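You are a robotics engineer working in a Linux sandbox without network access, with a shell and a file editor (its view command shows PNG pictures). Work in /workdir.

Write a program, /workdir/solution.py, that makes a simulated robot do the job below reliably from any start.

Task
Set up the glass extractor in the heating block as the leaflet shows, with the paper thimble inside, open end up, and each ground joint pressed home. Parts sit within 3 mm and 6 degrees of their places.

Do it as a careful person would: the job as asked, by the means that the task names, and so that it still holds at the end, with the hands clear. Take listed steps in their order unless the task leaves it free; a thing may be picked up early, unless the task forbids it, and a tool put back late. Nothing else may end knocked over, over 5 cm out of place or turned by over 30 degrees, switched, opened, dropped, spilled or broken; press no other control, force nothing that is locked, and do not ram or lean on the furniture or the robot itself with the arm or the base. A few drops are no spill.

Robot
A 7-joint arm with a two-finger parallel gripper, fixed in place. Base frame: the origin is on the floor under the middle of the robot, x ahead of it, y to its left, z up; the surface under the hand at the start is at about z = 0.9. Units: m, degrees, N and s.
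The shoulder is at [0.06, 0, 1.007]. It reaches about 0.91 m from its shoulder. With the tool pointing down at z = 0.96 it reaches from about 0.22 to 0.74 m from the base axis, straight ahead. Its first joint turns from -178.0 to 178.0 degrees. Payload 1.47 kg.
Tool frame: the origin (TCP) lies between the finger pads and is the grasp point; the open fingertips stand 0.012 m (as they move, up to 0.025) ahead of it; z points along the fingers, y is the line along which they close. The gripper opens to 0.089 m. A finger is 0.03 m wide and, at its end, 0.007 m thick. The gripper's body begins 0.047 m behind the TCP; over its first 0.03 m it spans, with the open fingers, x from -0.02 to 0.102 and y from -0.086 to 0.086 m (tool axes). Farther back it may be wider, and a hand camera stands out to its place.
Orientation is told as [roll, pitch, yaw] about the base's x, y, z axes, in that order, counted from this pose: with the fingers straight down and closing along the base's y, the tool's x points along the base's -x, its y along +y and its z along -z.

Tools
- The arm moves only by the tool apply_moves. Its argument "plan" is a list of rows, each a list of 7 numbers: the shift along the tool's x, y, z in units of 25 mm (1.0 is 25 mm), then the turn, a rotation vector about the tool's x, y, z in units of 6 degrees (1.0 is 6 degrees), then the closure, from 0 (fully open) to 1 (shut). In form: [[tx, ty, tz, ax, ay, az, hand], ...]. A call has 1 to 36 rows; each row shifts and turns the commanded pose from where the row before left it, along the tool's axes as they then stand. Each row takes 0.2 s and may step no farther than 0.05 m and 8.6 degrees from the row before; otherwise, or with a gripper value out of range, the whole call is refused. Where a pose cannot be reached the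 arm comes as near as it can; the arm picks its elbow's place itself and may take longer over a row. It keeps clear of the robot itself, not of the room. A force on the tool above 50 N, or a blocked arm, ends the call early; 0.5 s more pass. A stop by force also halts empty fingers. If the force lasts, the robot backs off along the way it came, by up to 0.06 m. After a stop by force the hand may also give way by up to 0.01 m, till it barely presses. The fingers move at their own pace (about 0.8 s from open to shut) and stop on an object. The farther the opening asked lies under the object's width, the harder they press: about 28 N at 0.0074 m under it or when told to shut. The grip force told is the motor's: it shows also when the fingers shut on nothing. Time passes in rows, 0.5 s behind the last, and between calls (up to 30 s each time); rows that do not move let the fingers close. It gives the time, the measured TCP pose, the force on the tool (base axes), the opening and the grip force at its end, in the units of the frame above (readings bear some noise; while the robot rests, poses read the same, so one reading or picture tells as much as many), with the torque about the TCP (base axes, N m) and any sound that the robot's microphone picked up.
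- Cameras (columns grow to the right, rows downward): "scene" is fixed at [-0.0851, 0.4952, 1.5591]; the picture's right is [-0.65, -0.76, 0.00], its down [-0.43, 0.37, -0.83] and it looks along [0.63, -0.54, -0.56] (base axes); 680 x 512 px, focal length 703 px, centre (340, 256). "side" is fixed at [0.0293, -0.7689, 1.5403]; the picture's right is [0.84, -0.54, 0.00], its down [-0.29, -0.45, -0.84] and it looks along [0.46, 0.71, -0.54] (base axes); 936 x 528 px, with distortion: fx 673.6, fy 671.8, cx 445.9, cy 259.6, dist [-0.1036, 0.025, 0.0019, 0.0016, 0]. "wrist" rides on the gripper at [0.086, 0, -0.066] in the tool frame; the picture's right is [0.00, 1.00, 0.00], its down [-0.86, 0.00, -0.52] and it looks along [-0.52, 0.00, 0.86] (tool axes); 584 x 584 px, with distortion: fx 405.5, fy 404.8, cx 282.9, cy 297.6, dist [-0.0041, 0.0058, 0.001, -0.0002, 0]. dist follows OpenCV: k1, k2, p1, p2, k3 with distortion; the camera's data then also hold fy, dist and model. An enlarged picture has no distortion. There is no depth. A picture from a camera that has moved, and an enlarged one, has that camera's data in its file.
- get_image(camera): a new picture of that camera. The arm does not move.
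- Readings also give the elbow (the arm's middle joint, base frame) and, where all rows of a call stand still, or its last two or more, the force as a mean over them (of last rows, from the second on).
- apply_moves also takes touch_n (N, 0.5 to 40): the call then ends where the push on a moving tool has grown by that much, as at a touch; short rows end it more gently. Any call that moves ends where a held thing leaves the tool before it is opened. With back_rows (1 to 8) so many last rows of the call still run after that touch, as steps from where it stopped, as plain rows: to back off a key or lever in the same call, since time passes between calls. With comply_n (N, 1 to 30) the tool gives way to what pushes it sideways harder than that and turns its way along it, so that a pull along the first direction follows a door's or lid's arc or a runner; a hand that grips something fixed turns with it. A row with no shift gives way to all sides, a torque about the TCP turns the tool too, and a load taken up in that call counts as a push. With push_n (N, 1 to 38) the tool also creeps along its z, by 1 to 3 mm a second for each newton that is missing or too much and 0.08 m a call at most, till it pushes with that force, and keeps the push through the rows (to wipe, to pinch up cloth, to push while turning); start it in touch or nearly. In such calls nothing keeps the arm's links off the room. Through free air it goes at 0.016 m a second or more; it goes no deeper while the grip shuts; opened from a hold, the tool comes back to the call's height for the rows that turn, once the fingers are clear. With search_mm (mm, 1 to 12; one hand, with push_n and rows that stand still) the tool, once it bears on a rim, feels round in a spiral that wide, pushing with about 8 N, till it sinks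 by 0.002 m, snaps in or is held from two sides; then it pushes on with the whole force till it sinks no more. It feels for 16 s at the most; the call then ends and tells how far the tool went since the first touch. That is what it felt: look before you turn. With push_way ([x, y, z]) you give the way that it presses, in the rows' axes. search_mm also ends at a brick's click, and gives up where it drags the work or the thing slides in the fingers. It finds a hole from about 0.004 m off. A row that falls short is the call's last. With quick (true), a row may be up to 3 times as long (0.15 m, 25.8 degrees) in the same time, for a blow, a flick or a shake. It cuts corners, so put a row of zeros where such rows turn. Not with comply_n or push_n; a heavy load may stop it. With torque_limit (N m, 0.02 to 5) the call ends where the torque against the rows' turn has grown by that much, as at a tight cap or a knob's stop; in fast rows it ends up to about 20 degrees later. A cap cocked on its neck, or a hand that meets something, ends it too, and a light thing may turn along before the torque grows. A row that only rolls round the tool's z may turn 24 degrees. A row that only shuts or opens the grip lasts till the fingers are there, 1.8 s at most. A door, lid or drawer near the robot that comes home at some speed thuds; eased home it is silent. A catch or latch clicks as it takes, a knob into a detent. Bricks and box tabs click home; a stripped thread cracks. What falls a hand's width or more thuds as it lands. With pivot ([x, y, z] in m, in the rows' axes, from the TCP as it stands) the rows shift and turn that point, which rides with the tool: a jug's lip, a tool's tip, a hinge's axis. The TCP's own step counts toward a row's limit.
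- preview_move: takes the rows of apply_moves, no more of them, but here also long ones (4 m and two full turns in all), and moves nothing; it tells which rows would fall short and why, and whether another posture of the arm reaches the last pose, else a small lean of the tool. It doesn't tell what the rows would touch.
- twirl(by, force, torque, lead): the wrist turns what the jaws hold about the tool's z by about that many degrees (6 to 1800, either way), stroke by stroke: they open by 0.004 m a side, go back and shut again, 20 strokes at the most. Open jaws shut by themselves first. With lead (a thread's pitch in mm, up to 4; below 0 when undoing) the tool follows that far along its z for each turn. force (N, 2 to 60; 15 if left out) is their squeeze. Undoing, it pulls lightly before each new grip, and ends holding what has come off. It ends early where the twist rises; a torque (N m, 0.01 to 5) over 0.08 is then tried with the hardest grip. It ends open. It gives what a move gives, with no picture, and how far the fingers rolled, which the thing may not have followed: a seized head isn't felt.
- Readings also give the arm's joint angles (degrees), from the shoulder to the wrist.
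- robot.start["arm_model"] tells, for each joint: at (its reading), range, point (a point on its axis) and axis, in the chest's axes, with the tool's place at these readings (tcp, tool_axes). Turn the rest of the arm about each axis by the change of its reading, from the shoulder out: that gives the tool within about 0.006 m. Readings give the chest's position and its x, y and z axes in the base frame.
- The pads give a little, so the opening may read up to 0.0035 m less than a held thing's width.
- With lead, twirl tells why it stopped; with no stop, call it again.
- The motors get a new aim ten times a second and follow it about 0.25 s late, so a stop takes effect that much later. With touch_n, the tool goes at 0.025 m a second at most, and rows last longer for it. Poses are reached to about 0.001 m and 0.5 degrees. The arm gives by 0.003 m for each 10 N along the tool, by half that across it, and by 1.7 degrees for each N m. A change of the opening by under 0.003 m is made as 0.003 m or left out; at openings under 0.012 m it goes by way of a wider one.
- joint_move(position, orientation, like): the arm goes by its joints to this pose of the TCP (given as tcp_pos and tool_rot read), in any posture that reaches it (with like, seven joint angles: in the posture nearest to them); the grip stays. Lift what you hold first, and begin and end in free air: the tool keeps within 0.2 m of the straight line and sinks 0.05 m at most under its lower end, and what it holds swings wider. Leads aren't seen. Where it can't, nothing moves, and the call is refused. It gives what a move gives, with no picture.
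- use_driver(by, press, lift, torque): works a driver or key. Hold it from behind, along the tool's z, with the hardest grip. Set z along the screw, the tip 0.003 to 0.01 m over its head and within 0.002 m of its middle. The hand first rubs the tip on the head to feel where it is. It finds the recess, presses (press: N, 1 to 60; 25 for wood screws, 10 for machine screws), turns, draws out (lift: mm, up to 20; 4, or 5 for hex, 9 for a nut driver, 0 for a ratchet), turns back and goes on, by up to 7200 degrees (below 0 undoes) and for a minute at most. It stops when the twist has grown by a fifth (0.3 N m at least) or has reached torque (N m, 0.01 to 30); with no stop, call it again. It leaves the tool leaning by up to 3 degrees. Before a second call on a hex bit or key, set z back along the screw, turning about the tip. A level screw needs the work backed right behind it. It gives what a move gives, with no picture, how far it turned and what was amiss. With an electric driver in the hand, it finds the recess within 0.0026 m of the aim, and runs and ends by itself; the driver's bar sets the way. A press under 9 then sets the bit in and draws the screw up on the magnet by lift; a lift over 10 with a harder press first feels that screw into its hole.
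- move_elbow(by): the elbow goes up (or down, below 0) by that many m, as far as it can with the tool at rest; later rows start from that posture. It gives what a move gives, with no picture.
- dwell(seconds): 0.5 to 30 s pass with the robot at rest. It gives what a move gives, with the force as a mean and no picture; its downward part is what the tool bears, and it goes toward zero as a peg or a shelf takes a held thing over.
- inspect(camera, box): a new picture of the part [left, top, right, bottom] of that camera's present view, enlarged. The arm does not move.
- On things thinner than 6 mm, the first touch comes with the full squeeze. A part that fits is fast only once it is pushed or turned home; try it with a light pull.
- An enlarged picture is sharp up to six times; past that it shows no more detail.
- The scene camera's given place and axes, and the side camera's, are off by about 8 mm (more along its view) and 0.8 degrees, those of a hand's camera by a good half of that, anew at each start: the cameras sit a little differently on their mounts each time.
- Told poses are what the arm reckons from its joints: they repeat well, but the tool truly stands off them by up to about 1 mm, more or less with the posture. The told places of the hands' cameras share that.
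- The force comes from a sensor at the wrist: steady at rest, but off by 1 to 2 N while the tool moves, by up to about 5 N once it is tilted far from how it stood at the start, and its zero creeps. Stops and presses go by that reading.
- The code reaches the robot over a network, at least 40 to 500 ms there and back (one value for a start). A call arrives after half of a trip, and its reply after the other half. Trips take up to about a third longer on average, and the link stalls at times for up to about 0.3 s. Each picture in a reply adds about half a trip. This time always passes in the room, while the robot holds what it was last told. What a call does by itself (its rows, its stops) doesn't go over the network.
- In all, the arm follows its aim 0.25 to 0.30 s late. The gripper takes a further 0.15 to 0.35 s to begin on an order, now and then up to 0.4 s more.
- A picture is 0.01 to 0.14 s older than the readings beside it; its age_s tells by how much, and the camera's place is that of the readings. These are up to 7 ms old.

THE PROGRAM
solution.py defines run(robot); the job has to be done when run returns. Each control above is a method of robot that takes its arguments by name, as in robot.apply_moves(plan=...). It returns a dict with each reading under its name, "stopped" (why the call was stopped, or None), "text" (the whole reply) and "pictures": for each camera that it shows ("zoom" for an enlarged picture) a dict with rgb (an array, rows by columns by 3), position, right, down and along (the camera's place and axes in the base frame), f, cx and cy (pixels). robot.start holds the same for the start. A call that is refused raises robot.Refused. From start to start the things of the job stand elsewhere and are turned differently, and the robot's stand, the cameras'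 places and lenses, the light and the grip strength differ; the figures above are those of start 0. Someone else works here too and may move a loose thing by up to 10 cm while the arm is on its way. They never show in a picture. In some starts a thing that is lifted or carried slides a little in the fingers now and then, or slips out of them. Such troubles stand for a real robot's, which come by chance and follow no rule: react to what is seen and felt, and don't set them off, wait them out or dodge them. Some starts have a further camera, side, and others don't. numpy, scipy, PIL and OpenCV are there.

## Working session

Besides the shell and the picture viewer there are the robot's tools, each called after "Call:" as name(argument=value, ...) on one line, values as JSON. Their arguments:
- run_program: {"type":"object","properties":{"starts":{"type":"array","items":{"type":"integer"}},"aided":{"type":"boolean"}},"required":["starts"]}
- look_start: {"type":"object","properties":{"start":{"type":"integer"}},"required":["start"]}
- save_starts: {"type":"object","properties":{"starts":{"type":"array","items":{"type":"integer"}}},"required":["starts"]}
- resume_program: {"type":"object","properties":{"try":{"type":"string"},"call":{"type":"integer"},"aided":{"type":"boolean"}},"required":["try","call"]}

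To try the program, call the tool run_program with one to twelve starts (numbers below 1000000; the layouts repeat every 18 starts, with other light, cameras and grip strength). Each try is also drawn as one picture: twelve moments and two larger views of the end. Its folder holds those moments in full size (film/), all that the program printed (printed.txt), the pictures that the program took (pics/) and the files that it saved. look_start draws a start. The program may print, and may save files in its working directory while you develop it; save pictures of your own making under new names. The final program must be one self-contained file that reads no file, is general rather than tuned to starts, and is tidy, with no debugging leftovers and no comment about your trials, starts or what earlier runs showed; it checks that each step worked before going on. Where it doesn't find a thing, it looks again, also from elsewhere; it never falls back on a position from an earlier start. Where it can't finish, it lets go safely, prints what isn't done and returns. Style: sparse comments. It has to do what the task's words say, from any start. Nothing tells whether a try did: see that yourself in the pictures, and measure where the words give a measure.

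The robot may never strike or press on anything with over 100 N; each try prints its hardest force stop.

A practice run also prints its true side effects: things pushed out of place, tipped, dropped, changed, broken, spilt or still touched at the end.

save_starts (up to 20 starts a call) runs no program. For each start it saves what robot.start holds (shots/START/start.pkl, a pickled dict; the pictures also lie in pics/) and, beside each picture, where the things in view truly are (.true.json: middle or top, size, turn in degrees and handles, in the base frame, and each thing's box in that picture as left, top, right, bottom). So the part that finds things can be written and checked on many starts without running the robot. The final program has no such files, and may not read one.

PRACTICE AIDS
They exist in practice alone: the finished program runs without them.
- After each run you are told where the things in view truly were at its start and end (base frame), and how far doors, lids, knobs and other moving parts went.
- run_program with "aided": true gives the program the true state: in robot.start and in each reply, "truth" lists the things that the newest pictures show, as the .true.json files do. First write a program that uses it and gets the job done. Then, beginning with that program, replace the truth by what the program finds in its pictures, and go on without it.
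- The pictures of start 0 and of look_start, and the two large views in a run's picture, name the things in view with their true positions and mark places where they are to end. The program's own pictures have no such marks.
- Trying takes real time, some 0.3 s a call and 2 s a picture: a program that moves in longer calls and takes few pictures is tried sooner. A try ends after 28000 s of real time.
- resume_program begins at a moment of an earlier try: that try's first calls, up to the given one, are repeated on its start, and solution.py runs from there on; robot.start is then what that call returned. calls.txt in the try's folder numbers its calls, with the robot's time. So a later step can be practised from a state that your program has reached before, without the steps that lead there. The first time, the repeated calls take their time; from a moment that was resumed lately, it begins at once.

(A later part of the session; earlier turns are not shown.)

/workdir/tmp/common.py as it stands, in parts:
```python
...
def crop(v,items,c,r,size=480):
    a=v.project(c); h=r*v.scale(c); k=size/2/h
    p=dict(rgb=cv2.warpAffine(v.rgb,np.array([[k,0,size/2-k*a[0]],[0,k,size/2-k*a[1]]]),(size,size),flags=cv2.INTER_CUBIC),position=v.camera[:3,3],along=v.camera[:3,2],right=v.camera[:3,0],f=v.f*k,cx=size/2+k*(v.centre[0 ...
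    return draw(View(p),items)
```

Call:
run_program(starts=[205,255,271,234,247,235,287,213,250,267,226,217])

```text
start 205: the program ran to its end; ended at 629 s after 409 calls; force stops 0; side effects: none; picture: runs/051_start205/film.png
truly, at the start (base frame, m): heating block middle [0.503, 0.036, 0.923], turned 116.0 degrees; extraction flask middle [0.537, 0.162, 0.942], turned -3.0 degrees; paper thimble middle [0.606, 0.219, 0.93], turned 70.0 degrees; extractor body middle [0.46, -0.126, 0.918], turned 150.0 degrees; coil condenser middle [0.454, -0.206, 0.929], turned -86.0 degrees; drying tube middle [0.576, -0.293, 0.948], turned -93.0 degrees
truly, at the end (base frame, m): heating block middle [0.503, 0.036, 0.923], turned 116.0 degrees; extraction flask middle [0.502, 0.037, 0.956], turned -18.0 degrees; paper thimble middle [0.502, 0.037, 1.041], turned 55.0 degrees; extractor body middle [0.501, 0.04, 1.037], turned 117.0 degrees; coil condenser middle [0.491, 0.031, 1.135], turned 115.0 degrees; drying tube middle [0.502, 0.037, 1.207], turned -62.0 degrees
truly, parts that move: jet pump knob turns from 0 (shut) to 180 (open) degrees: 0 at the start, 0 to 0 on the way, 0 at the end
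The extractor is set up.

start 255: the program ran to its end; ended at 842 s after 484 calls; force stops 0; side effects: none; picture: runs/051_start255/film.png
truly, at the start (base frame, m): heating block middle [0.372, -0.404, 0.923], turned -107.0 degrees; extraction flask middle [0.461, -0.251, 0.942], turned 115.0 degrees; paper thimble middle [0.563, -0.326, 0.93], turned 175.0 degrees; extractor body middle [0.114, -0.769, 0.918], turned -58.0 degrees; coil condenser middle [-0.015, -0.675, 0.915], turned -74.0 degrees; drying tube middle [0.072, -0.691, 0.948], turned -155.0 degrees
truly, at the end (base frame, m): heating block middle [0.372, -0.404, 0.923], turned -107.0 degrees; extraction flask middle [0.373, -0.404, 0.956], turned 87.0 degrees; paper thimble middle [0.373, -0.403, 1.041], turned 162.0 degrees; extractor body middle [0.372, -0.408, 1.037], turned -107.0 degrees; coil condenser middle [0.385, -0.408, 1.135], turned -107.0 degrees; drying tube middle [0.373, -0.404, 1.207], turned -125.0 degrees
truly, parts that move: jet pump knob turns from 0 (shut) to 180 (open) degrees: 0 at the start, 0 to 0 on the way, 0 at the end
Setback: the label on the block cannot be read.
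The extractor is set up.

start 271: the program ran to its end; ended at 902 s after 511 calls; force stops 0; side effects: none; picture: runs/051_start271/film.png
truly, at the start (base frame, m): heating block middle [0.476, -0.062, 0.923], turned 96.0 degrees; extraction flask middle [0.554, 0.327, 0.942], turned -40.0 degrees; paper thimble middle [0.54, 0.185, 0.93], turned 21.0 degrees; extractor body middle [0.628, 0.094, 0.918], turned -32.0 degrees; coil condenser middle [0.522, 0.051, 0.915], turned -48.0 degrees; drying tube middle [0.617, -0.258, 0.948], turned -85.0 degrees
truly, at the end (base frame, m): heating block middle [0.476, -0.062, 0.923], turned 96.0 degrees; extraction flask middle [0.476, -0.061, 0.956], turned -89.0 degrees; paper thimble middle [0.476, -0.061, 1.041], turned 4.0 degrees; extractor body middle [0.476, -0.058, 1.037], turned 97.0 degrees; coil condenser middle [0.464, -0.062, 1.135], turned 95.0 degrees; drying tube middle [0.476, -0.061, 1.207], turned -70.0 degrees
The extractor is set up.

start 234: the program ran to its end; ended at 544 s after 366 calls; force stops 0; side effects: none; picture: runs/051_start234/film.png
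truly, at the start (base frame, m): heating block middle [0.53, -0.064, 0.923], turned -91.0 degrees; extraction flask middle [0.454, 0.128, 0.942], turned 47.0 degrees; paper thimble middle [0.341, 0.145, 0.93], turned -100.0 degrees; extractor body middle [0.625, -0.334, 0.918], turned 114.0 degrees; coil condenser middle [0.404, -0.078, 0.915], turned 15.0 degrees; drying tube middle [0.521, -0.375, 0.948], turned -101.0 degrees; glassware holder middle [0.536, -0.297, 0.918], turned -101.0 degrees
truly, at the end (base frame, m): heating block middle [0.53, -0.064, 0.923], turned -91.0 degrees; extraction flask middle [0.53, -0.065, 0.956], turned 19.0 degrees; paper thimble middle [0.531, -0.065, 1.041], turned -123.0 degrees; extractor body middle [0.53, -0.068, 1.037], turned -91.0 degrees; coil condenser middle [0.543, -0.065, 1.135], turned -91.0 degrees; drying tube middle [0.53, -0.065, 1.207], turned -71.0 degrees
truly, parts that move: jet pump knob turns from 0 (shut) to 180 (open) degrees: 0 at the start, 0 to 0 on the way, 0 at the end
The extractor is set up.

start 247: the program ran to its end; ended at 3537 s after 2098 calls; force stops 0; side effects: none; picture: runs/051_start247/film.png
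truly, at the start (base frame, m): heating block middle [0.472, 0.169, 0.923], turned 10.0 degrees; extraction flask middle [0.574, 0.31, 0.942], turned 86.0 degrees; paper thimble middle [0.491, 0.298, 0.93], turned 27.0 degrees; extractor body middle [0.572, -0.28, 0.918], turned 61.0 degrees; coil condenser middle [0.541, 0.015, 0.915], turned -143.0 degrees; drying tube middle [0.553, -0.195, 0.948], turned -69.0 degrees
truly, at the end (base frame, m): heating block middle [0.465, 0.155, 0.923], turned 25.0 degrees; extraction flask middle [0.465, 0.155, 0.956], turned 142.0 degrees; paper thimble middle [0.618, 0.192, 0.913], turned -73.0 degrees; extractor body middle [0.466, 0.158, 1.037], turned 80.0 degrees; coil condenser middle [0.543, 0.016, 0.916], turned -143.0 degrees; drying tube middle [0.553, -0.195, 0.948], turned -69.0 degrees
truly, parts that move: jet pump knob turns from 0 (shut) to 180 (open) degrees: 0 at the start, 0 to 0 on the way, 0 at the end
Setback: the thimble slipped out of the fingers.
Setback: the thimble is no longer in its place.
Setback: the label on the block cannot be read.
Setback: the thimble is no longer in its place.
Setback: the label on the block cannot be read.
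Setback: the thimble is no longer in its place.
Setback: the label on the block cannot be read.
Setback: the thimble is no longer in its place.
Setback: the thimble does not get to its place.
Setback: the thimble does not get to its place.
Setback: the thimble does not get to its place.
Setback: the thimble does not get to its place.
Not done: the extractor body is turned by 56 degrees; the thimble is not in its place; the condenser is not in its place; the drying tube is not in its place.

start 235: the program ran to its end; ended at 827 s after 477 calls; force stops 0; side effects: none; picture: runs/051_start235/film.png
truly, at the start (base frame, m): heating block middle [0.476, -0.062, 0.923], turned 96.0 degrees; extraction flask middle [0.554, 0.327, 0.942], turned -40.0 degrees; paper thimble middle [0.54, 0.185, 0.93], turned 21.0 degrees; extractor body middle [0.628, 0.094, 0.918], turned -32.0 degrees; coil condenser middle [0.522, 0.051, 0.915], turned -48.0 degrees; drying tube middle [0.617, -0.258, 0.948], turned -85.0 degrees
truly, at the end (base frame, m): heating block middle [0.476, -0.062, 0.923], turned 96.0 degrees; extraction flask middle [0.476, -0.062, 0.956], turned -94.0 degrees; paper thimble middle [0.475, -0.063, 1.041], turned -6.0 degrees; extractor body middle [0.476, -0.059, 1.037], turned 96.0 degrees; coil condenser middle [0.464, -0.064, 1.135], turned 96.0 degrees; drying tube middle [0.476, -0.062, 1.207], turned -69.0 degrees
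Setback: the fingers missed the flask.
Setback: the extractor body slipped out of the fingers.
The extractor is set up.

start 287: the program ran to its end; ended at 636 s after 417 calls; force stops 0; side effects: none; picture: runs/051_start287/film.png
truly, at the start (base frame, m): heating block middle [0.646, 0.152, 0.923], turned -145.0 degrees; extraction flask middle [0.459, -0.092, 0.942], turned -151.0 degrees; paper thimble middle [0.606, 0.28, 0.93], turned 29.0 degrees; extractor body middle [0.512, 0.255, 0.918], turned 66.0 degrees; coil condenser middle [0.693, 0.027, 0.916], turned -49.0 degrees; drying tube middle [0.587, -0.208, 0.948], turned -95.0 degrees
truly, at the end (base frame, m): heating block middle [0.646, 0.152, 0.923], turned -145.0 degrees; extraction flask middle [0.646, 0.153, 0.956], turned -120.0 degrees; paper thimble middle [0.647, 0.153, 1.041], turned 30.0 degrees; extractor body middle [0.643, 0.151, 1.037], turned -144.0 degrees; coil condenser middle [0.654, 0.143, 1.135], turned -145.0 degrees; drying tube middle [0.646, 0.153, 1.207], turned -5.0 degrees
The extractor is set up.

start 213: the program ran to its end; ended at 805 s after 416 calls; force stops 0; side effects: none; picture: runs/051_start213/film.png
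truly, at the start (base frame, m): heating block middle [0.515, 0.009, 0.923], turned 72.0 degrees; extraction flask middle [0.534, 0.189, 0.942], turned 147.0 degrees; paper thimble middle [0.663, 0.21, 0.93], turned -98.0 degrees; extractor body middle [0.672, -0.136, 0.918], turned -142.0 degrees; coil condenser middle [0.699, -0.015, 0.919], turned 147.0 degrees; drying tube middle [0.603, -0.346, 0.948], turned -91.0 degrees
truly, at the end (base frame, m): heating block middle [0.515, 0.009, 0.923], turned 72.0 degrees; extraction flask middle [0.514, 0.009, 0.956], turned 131.0 degrees; paper thimble middle [0.514, 0.009, 1.041], turned -120.0 degrees; extractor body middle [0.515, 0.012, 1.037], turned 71.0 degrees; coil condenser middle [0.502, 0.013, 1.135], turned 71.0 degrees; drying tube middle [0.514, 0.009, 1.207], turned -61.0 degrees
The extractor is set up.

start 250: the program ran to its end; ended at 561 s after 355 calls; force stops 0; side effects: none; picture: runs/051_start250/film.png
truly, at the start (base frame, m): heating block middle [0.571, 0.134, 0.923], turned 169.0 degrees; extraction flask middle [0.542, 0.268, 0.942], turned -25.0 degrees; paper thimble middle [0.412, 0.108, 0.93], turned 155.0 degrees; extractor body middle [0.438, -0.008, 0.918], turned -74.0 degrees; coil condenser middle [0.654, -0.165, 0.915], turned -13.0 degrees; drying tube middle [0.55, -0.21, 0.948], turned -90.0 degrees; glassware holder middle [0.55, -0.13, 0.918], turned -90.0 degrees
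truly, at the end (base frame, m): heating block middle [0.571, 0.134, 0.923], turned 169.0 degrees; extraction flask middle [0.571, 0.135, 0.956], turned -41.0 degrees; paper thimble middle [0.572, 0.136, 1.041], turned 158.0 degrees; extractor body middle [0.567, 0.136, 1.037], turned 170.0 degrees; coil condenser middle [0.569, 0.123, 1.135], turned 168.0 degrees; drying tube middle [0.571, 0.135, 1.207], turned -45.0 degrees
truly, parts that move: jet pump knob turns from 0 (shut) to 180 (open) degrees: 0 at the start, 0 to 0 on the way, 0 at the end
The extractor is set up.

start 267: the program ran to its end; ended at 603 s after 386 calls; force stops 0; side effects: none; picture: runs/051_start267/film.png
truly, at the start (base frame, m): heating block middle [0.515, 0.009, 0.923], turned 72.0 degrees; extraction flask middle [0.534, 0.189, 0.942], turned 147.0 degrees; paper thimble middle [0.663, 0.21, 0.93], turned -98.0 degrees; extractor body middle [0.672, -0.136, 0.918], turned -142.0 degrees; coil condenser middle [0.699, -0.015, 0.919], turned 147.0 degrees; drying tube middle [0.603, -0.346, 0.948], turned -91.0 degrees
truly, at the end (base frame, m): heating block middle [0.515, 0.009, 0.923], turned 72.0 degrees; extraction flask middle [0.514, 0.009, 0.956], turned 132.0 degrees; paper thimble middle [0.514, 0.01, 1.041], turned -112.0 degrees; extractor body middle [0.515, 0.013, 1.037], turned 72.0 degrees; coil condenser middle [0.503, 0.013, 1.135], turned 71.0 degrees; drying tube middle [0.514, 0.009, 1.207], turned -61.0 degrees
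The extractor is set up.

start 226: the program ran to its end; ended at 637 s after 421 calls; force stops 0; side effects: none; picture: runs/051_start226/film.png
truly, at the start (base frame, m): heating block middle [0.544, 0.027, 0.923], turned -13.0 degrees; extraction flask middle [0.575, 0.197, 0.942], turned -39.0 degrees; paper thimble middle [0.473, 0.182, 0.93], turned -30.0 degrees; extractor body middle [0.383, -0.148, 0.917], turned -13.0 degrees; coil condenser middle [0.485, -0.346, 0.918], turned 69.0 degrees; drying tube middle [0.428, -0.283, 0.948], turned -99.0 degrees
truly, at the end (base frame, m): heating block middle [0.544, 0.027, 0.923], turned -13.0 degrees; extraction flask middle [0.545, 0.027, 0.956], turned -54.0 degrees; paper thimble middle [0.545, 0.027, 1.041], turned -27.0 degrees; extractor body middle [0.549, 0.026, 1.037], turned -14.0 degrees; coil condenser middle [0.548, 0.039, 1.135], turned -14.0 degrees; drying tube middle [0.545, 0.027, 1.207], turned -55.0 degrees
The extractor is set up.

start 217: the program ran to its end; ended at 716 s after 457 calls; force stops 0; side effects: none; picture: runs/051_start217/film.png
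truly, at the start (base frame, m): heating block middle [0.476, -0.062, 0.923], turned 96.0 degrees; extraction flask middle [0.554, 0.327, 0.942], turned -40.0 degrees; paper thimble middle [0.54, 0.185, 0.93], turned 21.0 degrees; extractor body middle [0.628, 0.094, 0.918], turned -32.0 degrees; coil condenser middle [0.522, 0.051, 0.915], turned -48.0 degrees; drying tube middle [0.617, -0.258, 0.948], turned -85.0 degrees; glassware holder middle [0.609, -0.178, 0.918], turned -85.0 degrees
truly, at the end (base frame, m): heating block middle [0.476, -0.062, 0.923], turned 96.0 degrees; extraction flask middle [0.475, -0.061, 0.956], turned -89.0 degrees; paper thimble middle [0.475, -0.061, 1.041], turned -101.0 degrees; extractor body middle [0.475, -0.058, 1.037], turned 97.0 degrees; coil condenser middle [0.463, -0.063, 1.135], turned 96.0 degrees; drying tube middle [0.475, -0.061, 1.207], turned -70.0 degrees
truly, parts that move: jet pump knob turns from 0 (shut) to 180 (open) degrees: 0 at the start, 0 to 0 on the way, 0 at the end
Setback: the thimble slipped out of the fingers.
The extractor is set up.
```

View /workdir/runs/051_start247/film.png

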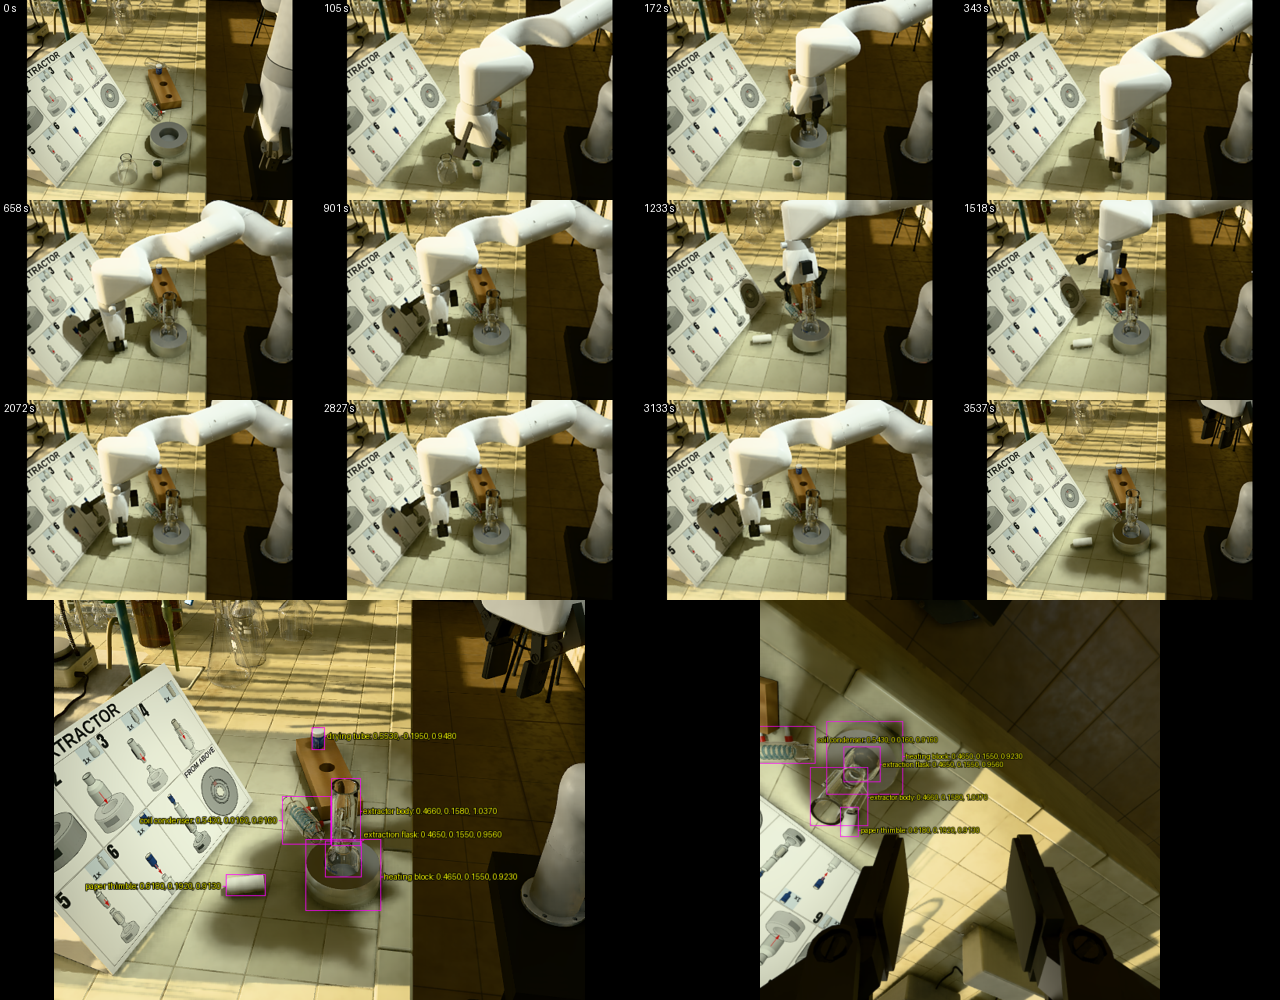

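```bash
cd /workdir && cat dev.sh final.sh src/x_dev.py; cat src/e_robot.py; ls tmp | tr '\n' ' '
```

```text
cd /workdir; bash build.sh a_geo b_parts c_vision d_arm e_robot f_find g_plan h_job x_dev
cd /workdir; bash build.sh a_geo b_parts c_vision d_arm e_robot f_find g_plan h_job
grep -v -E '^\s*(self|job)\.note\(' solution.py > tmp/final.py; cp tmp/final.py solution.py; python3 -c "import solution"; wc -l solution.py
import pickle, traceback
NAMES={'heating block':BLOCK,'extraction flask':FLASK,'paper thimble':THIMBLE,'extractor body':BODY,'coil condenser':CONDENSER,'drying tube':TUBE,'glassware holder':HOLDER,'leaflet':LEAFLET}
LOG=open('log.txt','w')
def log(*a):
    print(*[np.round(x,1) if isinstance(x,np.ndarray) else '%.2f'%x if isinstance(x,float) else x for x in a],file=LOG,flush=True)
class Spy:
    def __init__(s,r): s.r=r; s.start=r.start; s.Refused=r.Refused; s.truth={}; s.pics=[]; s.notes=[]; s.n=0
    def __getattr__(s,n):
        def f(**k):
            s.n+=1
            try: out=getattr(s.r,n)(**k)
            except s.Refused as e: log('   REFUSED',n,str(e)[:150],s.w.reading['joint angles'],np.round(k.get('like',0)),s.w.reading['tcp_pos'],np.round(k.get('position',0),3).tolist()); raise
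            for t in out.get('truth',[]) or []: s.truth[t['name']]=t
            ex=[l[:130] for l in out['text'].split('\n') if l.split(':')[0] not in ('time_s','tcp_pos','tool_rot','ft_force','torque','grip_width','grip_force','joint angles','elbow','chest position','chest axes','mean force') and not l.startswith('joints allow')]
            if n=='apply_moves':
                opts={a:b for a,b in k.items() if a in('touch_n','push_n')}
                still=not np.any(np.array(k['plan'])[:,:6])
                if [e for e in ex if 'as much as' not in e] or (ex and k.get('touch_n',0)>5) or k.get('push_n',0)>5 or (still and not opts and out['grip_force']>2): log('   #%d'%s.n,*['%s=%s'%o for o in opts.items()],'z',out['tcp_pos'][2].__format__('.4f'),'F',out['ft_force'],'M',out['torque'],'w','%.4f'%out['grip_width'],out['grip_force'],*['TOUCH' if 'as much as' in e else e for e in ex])
            if n=='joint_move':
                d=np.abs(np.array(out['joint angles'])-k['like']).max()
                if d>25 or out['stopped'] or 'heard' in out['text']: log('   #%d jm like off'%s.n,round(d),np.round(k['like']),out['joint angles'],out['stopped'],*ex)
            if n=='inspect':
                p=dict(out['pictures']['zoom']); p['rgb']=cv2.imencode('.jpg',p['rgb'],[1,95])[1]
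                s.pics.append((k['camera'],s.w.reading,p,dict(s.truth)))
            return out
        return f
def note(w,tag,shape,T,*more):
    spy=w.robot; t=next((spy.truth[k] for k,v in NAMES.items() if v is shape and k in spy.truth),None); txt=''
    if t and tag not in('move','lower','trouble'):
        c=placed(T,np.array([{BODY:[0.004,0,0.06],CONDENSER:[0,0.0125,0.0595],LEAFLET:[0,0,0.133]}.get(shape,shape.middle[0])]))[0]
        txt='e%s'%np.round((c-t['centre'])*1000,1)
        if shape in(BODY,CONDENSER,BLOCK,HOLDER): txt+=' dyaw %.1f'%np.degrees(wrap(azimuth(T[:3,0])-np.radians(t['yaw'])))
        txt+=' tilt %.1f/%.0f'%(np.degrees(np.arccos(np.clip(T[2,2],-1,1))),t['tilt'])
    if tag=='move':
        m=more[0]; more=['a%d%s s%d w%.0f c%.1f%s'%(round(np.degrees(np.arccos(-m.grip[2,2]))),'^' if m.grip[2,0]>0 else 'v',m.grip[2,3]*1000,m.width*1000,m.cost,'' if m.opening-m.width>0.01 else ' tight'),'to',str(T[:3,3].round(3))]
    spy.notes.append((tag,shape.name,T,len(spy.pics),w.wrist.error,w.wrist.table_colour,{s.name:p for s,p in w.bench.poses.items()},w.in_hand))
    log('%d t%.0f p%d'%(len(spy.notes)-1,w.reading['time_s'],len(spy.pics)),tag,shape.name.split()[-1],txt,*more)
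Worker.note=note
_picture=Camera.picture
def picture(c,at,half,hidden):
    v=_picture(c,at,half,hidden); c.robot.pics[-1]+=((c.error,c.table_colour,hidden,v.doubt),); return v
Camera.picture=picture
_run=run; _init=Job.__init__
def init(w,spy): _init(w,spy); spy.w=w
Job.__init__=init
def run(robot):
    spy=Spy(robot)
    try: _run(spy)
    except Exception as e: log(traceback.format_exc()[-900:]); print('EXC',repr(e))
    finally: import resource; log('peak MB %d cpu %d'%(resource.getrusage(0).ru_maxrss/1024,time.process_time())); pickle.dump((robot.start,spy.pics,spy.notes),open('log.pkl','wb'))
STRIDES = np.array([0.9, 0.6, 0.9, 0.7, 1.1, 0.9, 2.2])


class Worker:
    """Moves the arm among the known things and takes pictures."""

    def __init__(self, robot):
        self.robot, self.reading = robot, robot.start
        self.arm = Arm(robot.start)
        self.bench = Bench(self.arm, 0.9, {})
        self.wrist, self.fixed = Camera(robot, 'wrist'), []
        self.mount = np.linalg.inv(self.tool) @ self.wrist.lens.told
        self.opening, self.held, self.in_hand, self.held_width = OPEN, None, None, 0.0
        self.snaps, self.ends = 0, []

    @property
    def tool(self):
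        return tool_pose(self.reading)

    @property
    def posture(self):
        return np.radians(self.reading['joint angles'])

    def load(self):
        return loaded(self.held, self.in_hand, self.held_width) if self.held else hand(self.opening)

    def call(self, control, **arguments):
        self.reading = getattr(self.robot, control)(**arguments)
        heard = self.reading['text'].partition('heard:')[2].partition('\n')[0]
        self.snaps = max(self.snaps + heard.count('snap') - heard.count('pop'), 0)
        narrower = self.reading['grip_width'] < self.held_width - 0.003
        if self.held and (narrower or 'left the tool' in self.reading['text']):
            part, self.held = self.held, None
            self.call('dwell', seconds=1.5)
            if self.reading['grip_width'] > 0.008 and self.reading['grip_force'] > 4:
                self.held, self.held_width = part, self.reading['grip_width']
                raise Trouble(f'the {part.name} slid in the fingers')
            last = self.tool @ self.in_hand
            self.bench.ghosts += [(part, T) for T in self.ends if np.linalg.norm((T - last)[:2, 3]) < 0.06]
            raise Trouble(f'the {part.name} slipped out of the fingers')
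        return self.reading

    def rows(self, plan, **options):
        closure = 1 - self.opening / OPEN
        return self.call('apply_moves', plan=[[*map(float, row), float(closure)] for row in plan], **options)

    def set_opening(self, opening):
        if opening != self.opening:
            self.opening = opening
            self.rows(np.zeros((3, 6)))
        return self.reading['grip_width']

    def slide(self, goal, step=0.02, **options):
        """Moves the tool in a straight line and tells whether it got there."""
        start = self.tool
        shift, turn = local(start, goal[:3, 3]), turn_between(start, goal)
        count = int(min(max(np.linalg.norm(shift) / step, np.linalg.norm(turn) / 0.1), 35)) + 1
        shifts = Rotation.from_rotvec(np.outer(np.arange(count), turn / count)).inv().apply(shift / count)
        self.rows(np.c_[shifts / 0.025, np.tile(np.degrees(turn) / 6 / count, (count, 1))], **options)
        return np.linalg.norm(self.tool[:3, 3] - goal[:3, 3]) < 0.0025

    def travel(self, goal, posture):
        """Goes to a tool pose round everything that is known, and tells whether it got there."""
        for stride in (1, 0.35):
            path = self.bench.route(self.posture, posture, self.load(), self.in_hand[:3, 2] if self.held else None)
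            if path is None:
                return False
            path = subdivided(path, stride * STRIDES)[1:]
            with suppress(self.robot.Refused):
                if all(self.swing(T, q) for q, T in zip(path, [*self.arm.tool_at(path)[:-1], goal])):
                    return True
        return False

    def swing(self, goal, posture):
        self.call('joint_move', position=goal[:3, 3].tolist(), orientation=tool_angles(goal),
                  like=np.degrees(posture).tolist())
        if self.reading['stopped']:
            raise Trouble('the arm was stopped on its way')
        return np.abs(self.posture - posture).max() < 0.5

    def fingers(self):
        outline = FINGER_OUTLINE + [0, self.reading['grip_width'] / 2, tips_ahead(self.reading['grip_width'])]
        return [placed(self.tool, outline * [1, side, 1]) for side in (1, -1)]

    def picture_of(self, centre, span):
        self.wrist.lens.told = self.tool @ self.mount
        return self.wrist.picture_of(centre, span, self.fingers())

    def picture_from(self, camera, centre, span):
        """A picture by a fixed camera, without what the arm hides in it."""
        _, centres, rods = self.arm.bulk(self.posture[None])
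        spheres = hand(self.reading['grip_width'])
        spheres = spheres[spheres[:, 3] > 0.012]
        spheres = np.vstack([np.c_[placed(self.tool, spheres[:, :3]), spheres[:, 3]],
                             np.c_[centres[0], np.full(len(centres[0]), 0.055)],
                             *(np.c_[np.linspace(a[0], b[0], 8), np.full(8, 0.07)] for a, b, _ in rods[:2])])
        eye = camera.lens.told
        spheres = spheres[local(eye, spheres[:, :3])[:, 2] < local(eye, centre)[2] + 0.02]
        ring = heading(circle(10)) @ eye[:3, :3].T
        return camera.picture_of(centre, span, self.fingers() + [s[:3] + s[3] * ring for s in spheres])

    def tiles(self):
        size = self.wrist.lens.size
        return [self.wrist.picture(size * at, size / 4, self.fingers()) for at in product((0.25, 0.75), repeat=2)]

    def go_to_see(self, cameras, costs):
        """Takes the hand camera to the handiest of these poses and gives its index, or None."""
        goals = cameras @ np.linalg.inv(self.mount)
        free = np.flatnonzero(np.isfinite(costs))
        free = free[(self.bench.room(goals[free], self.load()) > 0.02) & (goals[free, 2, 3] > self.bench.level + 0.11)]
        q, index = self.arm.postures(goals[free])
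        index = free[index]
        if len(q):
            costs = costs[index] + self.arm.strain(q) + 0.25 * np.abs(q - self.posture) @ [1, 1, 1, 1, 0.8, 0.8, 0.4]
            costs[self.bench.arm_room(q) < 0.005] = np.inf
            for k in np.argsort(costs)[:8]:
                if np.isfinite(costs[k]) and self.travel(goals[index[k]], q[k]):
                    return index[k]
        return None

    def close_ups(self, shape, T, dips, margin=0.025):
        """Pictures of a thing from several sides, looking down by about so many degrees."""
        centre, span = middle(shape, T), shape.span + margin
        way, down, roll, distance = grid(circle(12), np.radians([25, 40, 52, 64, 76, 88]), circle(4),
                                         0.11 + span * np.array([1.1, 1.6]))
        sight = heading(way) * np.cos(down)[:, None] - np.outer(np.sin(down), UP)
        right = Rotation.from_rotvec(sight * roll[:, None]).apply(heading(way + np.pi / 2))
        cameras = frame(centre - sight * distance[:, None], sight, right)
        marks = placed(T, shape.middle * [[0.4], [1], [2]])
        rays = marks[:, None] - sight[:, None, None] * np.linspace(0.01, 0.2, 14)[:, None]
        others = [s for s in self.bench.poses if s is shape or self.bench.poses[s][2, 3] < T[2, 3] - 0.005 and s.glass]
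        hidden = (self.bench.gaps(rays, others).min(2) < 0.004).sum(1)
        costs = 1.5 * hidden + 4 * distance
        views = []
        for dip in dips:
            k = self.go_to_see(cameras, costs + np.abs(np.degrees(down) - dip) / (20 if dip < 90 else 4))
            if k is None:
                break
            views.append(self.picture_of(centre, span))
            apart = np.degrees(np.arccos(np.clip(sight @ sight[k], -1, 1)))
            costs = np.where(apart < 20, np.inf, costs + np.maximum(55 - apart, 0) ** 2 / 400)
        return views

    def park(self):
        """Lifts the hand well clear of everything."""
        way, out, high = grid(azimuth(self.tool[:3, 3]) + np.radians([0, -20, 20]), [0.36, 0.42], [0.36, 0.42])
        places = heading(way) * out[:, None] + np.outer(self.bench.level + high, UP)
        self.go_to_see(frame(places, -UP, -heading(way)) @ self.mount, -20 * high)

    def overview(self, sweep=0):
        """Pictures from straight above, in an arc round the place that the scene camera looks at."""
        shoulder = self.arm.points[0] * [1, 1, 0]
        ahead = azimuth(View(self.robot.start['pictures']['scene']).aim_at(self.bench.level) - shoulder)
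        ways = ahead + np.radians([-52, -26, 0, 26, 52] if sweep % 2 else [-36, -12, 12, 36])
        out, high, roll = grid(np.array([0.53, 0.5, 0.46, 0.4]), [0.43, 0.47, 0.51], np.radians([-90, -75, -105]))
        costs = 20 * (high + np.abs(out - (0.53, 0.46, 0.4)[sweep])) + np.abs(roll + np.pi / 2)
        views = []
        for way in ways if self.posture[0] < ahead else ways[::-1]:
            places = shoulder + np.outer(out, heading(way)) + np.outer(self.bench.level + high, UP)
            self.go_to_see(frame(places, -UP, heading(way + roll)), costs)
            views += self.tiles()
        return views

a.png b.png c.png c49.py common.py e1.py e10.py e11.py e2.py e3.py e4.py e5.py e6.py e60.py e61.py e62.py e63.py e64.py e65.py e7.py e8.py e9.py ed.py expo.py f_find.bak final.py final_v1.py final_v2.py ims.pkl lay.py m_scene0.png m_scene1.png m_scene2.png m_side0.png m_side1.png m_side2.png m_wrist0.png m_wrist1.png m_wrist2.png o1.txt o2.txt pa.pkl pb.pkl r43.py r57.py r_body.png r_lask.png r_nser.png src_before src_before_tidy src_ctx6 src_ctx8 t1.py t10.py t11.py t12.py t13.py t14.py t15.py t16.py t17.py t18.py t19.py t2.py t20.py t21.py t22.py t3.py t30.py t31.py t32.py t33.py t34.py t35.py t36.py t37.py t38.py t39.py t4.py t40.py t41.py t42.py t43.pkl t43.py t44.py t45.py t46.py t47.py t48.py t49.pkl t49.py t5.py t50.py t51.pkl t51.py t52.py t53.py t53.txt t54.py t55.py t56.py t57.py t57_a.pkl t57_b.pkl t6.py t60.py t61.py t62.py t63.py t64.py t65.py t66.py t67.pkl t67.py t68.py t69.py t7.py t70.py t71.py t72.py t73.py t74.pkl t74.py t74f.py t75.pkl t75.py t76.py t77.py t78.py t79.py t8.py t80.py t81.py t82.py t83.pkl t83.py t84.py t85.py t86.py t87.py t88.pkl t88.py t89.pkl t89.py t9.py t90.py t91.py t92.py t93.pkl t93.py t94.py t95.py test_jm.py v.py 
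```

```bash
cd /workdir && cat > tmp/t96.py <<'E'
import glob,re,sys,json,numpy as np
from PIL import Image,ImageDraw
run=sys.argv[1]; t0,t1=float(sys.argv[2]),float(sys.argv[3]); step=int(sys.argv[4]) if len(sys.argv)>4 else 1
calls=[l.split() for l in open(f'runs/{run}/calls.txt')]
ins=[(int(c[0]),float(c[1])) for c in calls if c[-1]=='inspect']
pics=sorted(glob.glob(f'runs/{run}/pics/*_zoom.png'),key=lambda f:int(f.split('/')[-1].split('_')[0]))
print(len(ins),len(pics))
sel=[(c,t,p) for (c,t),p in zip(ins,pics) if t0<=t<=t1][::step]
print(len(sel)); sel=sel[:48]
n=8 if len(sel)>24 else 6; s=1600//n
W=Image.new('RGB',(n*s,(len(sel)+n-1)//n*s))
for i,(c,t,p) in enumerate(sel):
    im=Image.open(p).convert('RGB'); im.thumbnail((s,s))
    im=Image.fromarray((255*(np.asarray(im)/255)**0.7).astype(np.uint8))
    ImageDraw.Draw(im).text((2,2),f'{c} {t:.0f}s',fill=(255,0,0)); W.paste(im,(i%n*s,i//n*s))
W.save('tmp/a.png')
E
python3 tmp/t96.py 051_start247 290 560 2; awk '$NF!="inspect" && $NF!="joint_move"{printf "%s:%s:%s ", $1,$2,substr($NF,1,1)}' runs/051_start247/calls.txt | cut -c1-2500
```

```text
720 720
23
71:149.0:a 74:153.2:a 75:155.6:a 76:157.6:a 77:159.4:a 82:165.2:a 86:168.8:a 87:172.2:a 88:174.0:a 89:175.4:a 90:177.4:a 102:201.0:a 105:205.5:a 106:207.9:a 107:210.5:a 108:212.3:a 116:223.6:a 120:227.2:a 121:230.2:a 122:232.0:a 123:233.6:a 124:235.6:a 135:258.1:a 140:268.2:a 141:270.6:a 142:272.7:a 143:274.5:a 147:281.1:a 151:284.7:a 152:287.8:a 153:289.4:a 154:291.0:a 155:292.8:a 156:294.3:a 157:296.3:a 172:325.2:a 176:331.8:a 177:334.4:a 178:336.6:a 179:337.8:a 180:338.8:a 181:340.5:a 182:341.5:a 183:343.1:a 184:344.9:a 186:348.9:d 187:351.3:a 255:469.9:a 259:476.7:a 260:479.8:a 261:481.9:a 262:483.7:a 267:489.4:a 271:493.0:a 272:495.0:a 273:497.1:a 274:498.5:a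 275:500.9:a 281:516.0:a 285:522.6:a 286:525.0:a 287:527.2:a 288:529.1:a 293:533.5:a 297:537.1:a 298:538.9:a 299:540.8:a 300:542.2:a 301:544.4:a 307:559.2:a 311:565.7:a 312:568.1:a 313:570.4:a 314:572.2:a 319:576.7:a 323:580.3:a 324:582.3:a 325:584.3:a 326:585.7:a 327:588.3:a 333:602.9:a 337:609.5:a 338:611.9:a 339:614.1:a 340:616.1:a 345:620.7:a 349:624.4:a 350:626.3:a 351:628.1:a 352:629.6:a 353:631.8:a 359:647.0:a 363:653.5:a 364:655.9:a 365:657.7:a 366:659.6:a 371:664.1:a 375:667.7:a 376:669.5:a 377:671.4:a 378:672.8:a 379:675.2:a 385:689.7:a 389:697.6:a 423:750.7:a 475:844.1:a 478:848.6:a 479:851.0:a 480:853.6:a 481:855.4:a 486:860.2:a 490:863.9:a 491:865.7:a 492:867.6:a 493:869.0:a 494:871.2:a 500:886.5:a 504:893.0:a 505:895.4:a 506:897.4:a 507:899.2:a 512:903.8:a 516:907.5:a 517:909.4:a 518:911.2:a 519:912.6:a 520:914.9:a 526:929.8:a 530:936.2:a 531:938.7:a 532:940.5:a 533:942.3:a 538:946.8:a 542:950.6:a 543:952.6:a 544:954.7:a 545:956.1:a 546:958.1:a 552:973.0:a 556:979.7:a 557:982.2:a 558:984.2:a 559:986.0:a 564:990.7:a 568:994.5:a 569:996.4:a 570:998.2:a 571:999.6:a 572:1001.8:a 578:1016.7:a 582:1024.4:a 616:1077.7:a 667:1170.9:a 670:1175.2:a 671:1177.6:a 672:1179.6:a 673:1181.4:a 678:1185.9:a 682:1189.5:a 683:1191.5:a 684:1193.3:a 685:1194.7:a 686:1196.9:a 692:1211.2:a 696:1218.9:a 730:1271.7:a 779:1357.3:a 782:1361.9:a 783:1364.3:a 784:1366.1:a 785:1367.9:a 790:1372.5:a 794:1376.1:a 795:1377.8:a 796:1379.8:a 797:1381.2:a 798:1383.5:a 804:1398.2:a 808:1404.7:a 809:1407.2:a 810:1409.4:a 811:1411.2:a 816:1415.7:a 820:1419.4:a 821:1421.3:a 822:1423.1:a 823:1424.5:a 824:1426.8:a 830:1441.0:a 834:1448.8:a 894:1554.3:a 897:1558.7:a 898:1561.1:a 899:1563.1:a 900:1564.9:a 905:1569.5:a 909:1573.2:a 910:1575.2:a 911:1577.3:a 912:1578.7:a 913:1581.3:a 919:1596.1:a 923:1602.8:a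 924:1605.3:a 925:160
```

View /workdir/tmp/a.png

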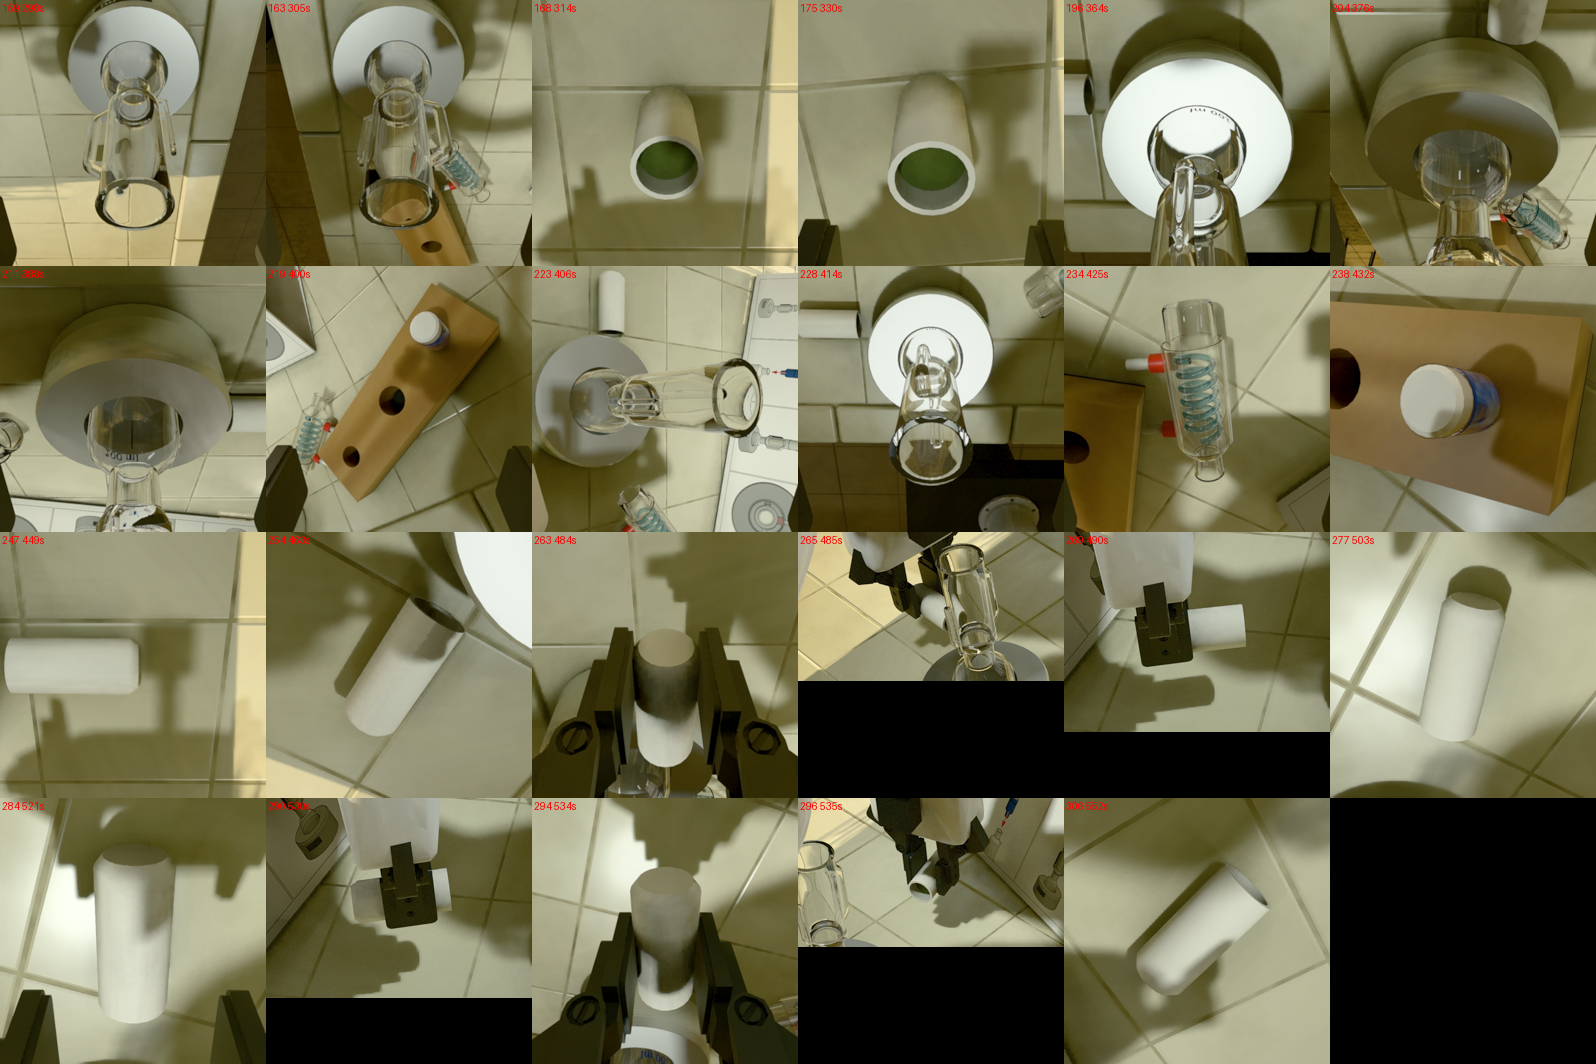

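```bash
cd /workdir && ls runs/051_start247/film | tr '\n' ' '; python3 - <<'E'
import glob
from PIL import Image,ImageDraw
fs=sorted(glob.glob('runs/051_start247/film/*.png'))
W=Image.new('RGB',(1600,1500))
for i,f in enumerate(fs[:12]):
    im=Image.open(f).convert('RGB'); 
    if i==0: print(im.size)
    im=im.crop((280,200,460,425)).resize((400,500),Image.LANCZOS)
    ImageDraw.Draw(im).text((2,2),f.split('/')[-1],fill=(255,0,0)); W.paste(im,(i%4*400,i//4*500))
W.save('tmp/a.png')
E
```

```text
00_0s.png 01_105s.png 02_172s.png 03_343s.png 04_658s.png 05_901s.png 06_1233s.png 07_1518s.png 08_2072s.png 09_2827s.png 10_3133s.png 11_3537s.png (640, 400)
```

View /workdir/tmp/a.png

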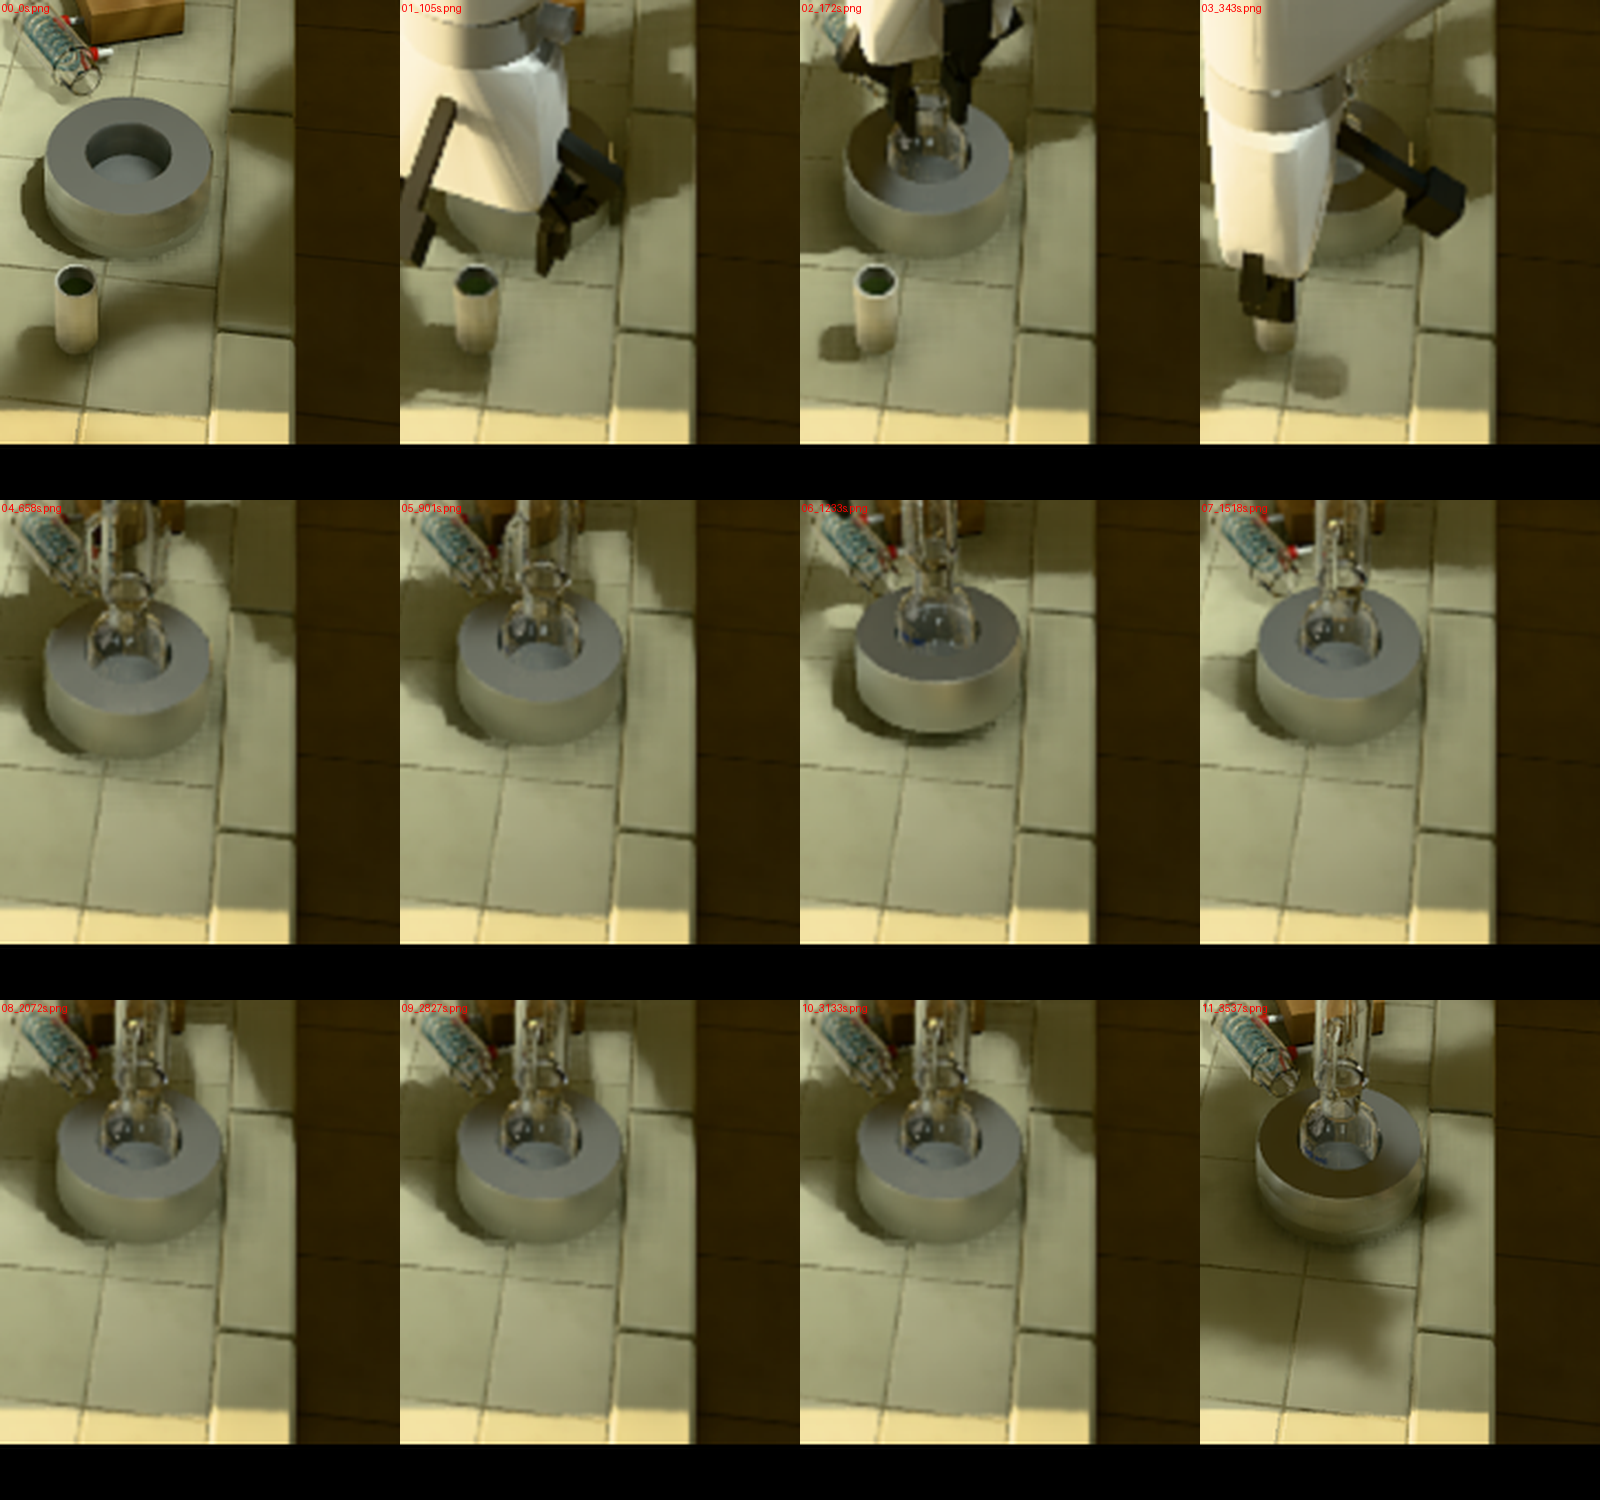

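```bash
cd /workdir && python3 tmp/t96.py 051_start247 688 845 1; awk '$2>690 && $2<760 || $2>1215 && $2<1275{printf "%s:%s:%s ", $1,$2,substr($NF,1,1)}' runs/051_start247/calls.txt
```

```text
720 720
29
386:692.1:j 387:694.7:j 388:695.1:i 389:697.6:a 390:699.2:j 391:699.7:i 392:701.2:j 393:703.7:j 394:706.2:j 395:707.5:j 396:708.0:i 397:711.3:j 398:711.7:i 399:713.3:j 400:716.7:j 401:718.1:j 402:718.6:i 403:720.7:j 404:721.2:i 405:723.1:j 406:725.5:j 407:727.9:j 408:729.2:j 409:729.9:i 410:731.1:j 411:731.5:i 412:732.9:j 413:734.9:j 414:736.9:j 415:738.0:j 416:738.5:i 417:740.0:j 418:742.9:j 419:744.2:j 420:744.6:i 421:746.9:j 422:747.3:i 423:750.7:a 424:752.3:j 425:752.7:i 426:754.3:j 427:757.5:j 694:1215.9:j 695:1216.4:i 696:1218.9:a 697:1220.7:j 698:1221.2:i 699:1222.7:j 700:1225.2:j 701:1227.7:j 702:1228.9:j 703:1229.4:i 704:1232.7:j 705:1233.1:i 706:1234.7:j 707:1238.1:j 708:1239.5:j 709:1239.9:i 710:1242.1:j 711:1242.5:i 712:1244.3:j 713:1246.7:j 714:1249.1:j 715:1250.5:j 716:1250.9:i 717:1252.2:j 718:1252.6:i 719:1254.1:j 720:1256.0:j 721:1258.0:j 722:1259.2:j 723:1259.6:i 724:1261.1:j 725:1264.0:j 726:1265.3:j 727:1265.7:i 728:1267.9:j 729:1268.3:i 730:1271.7:a 731:1273.2:j 732:1273.7:i 
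```

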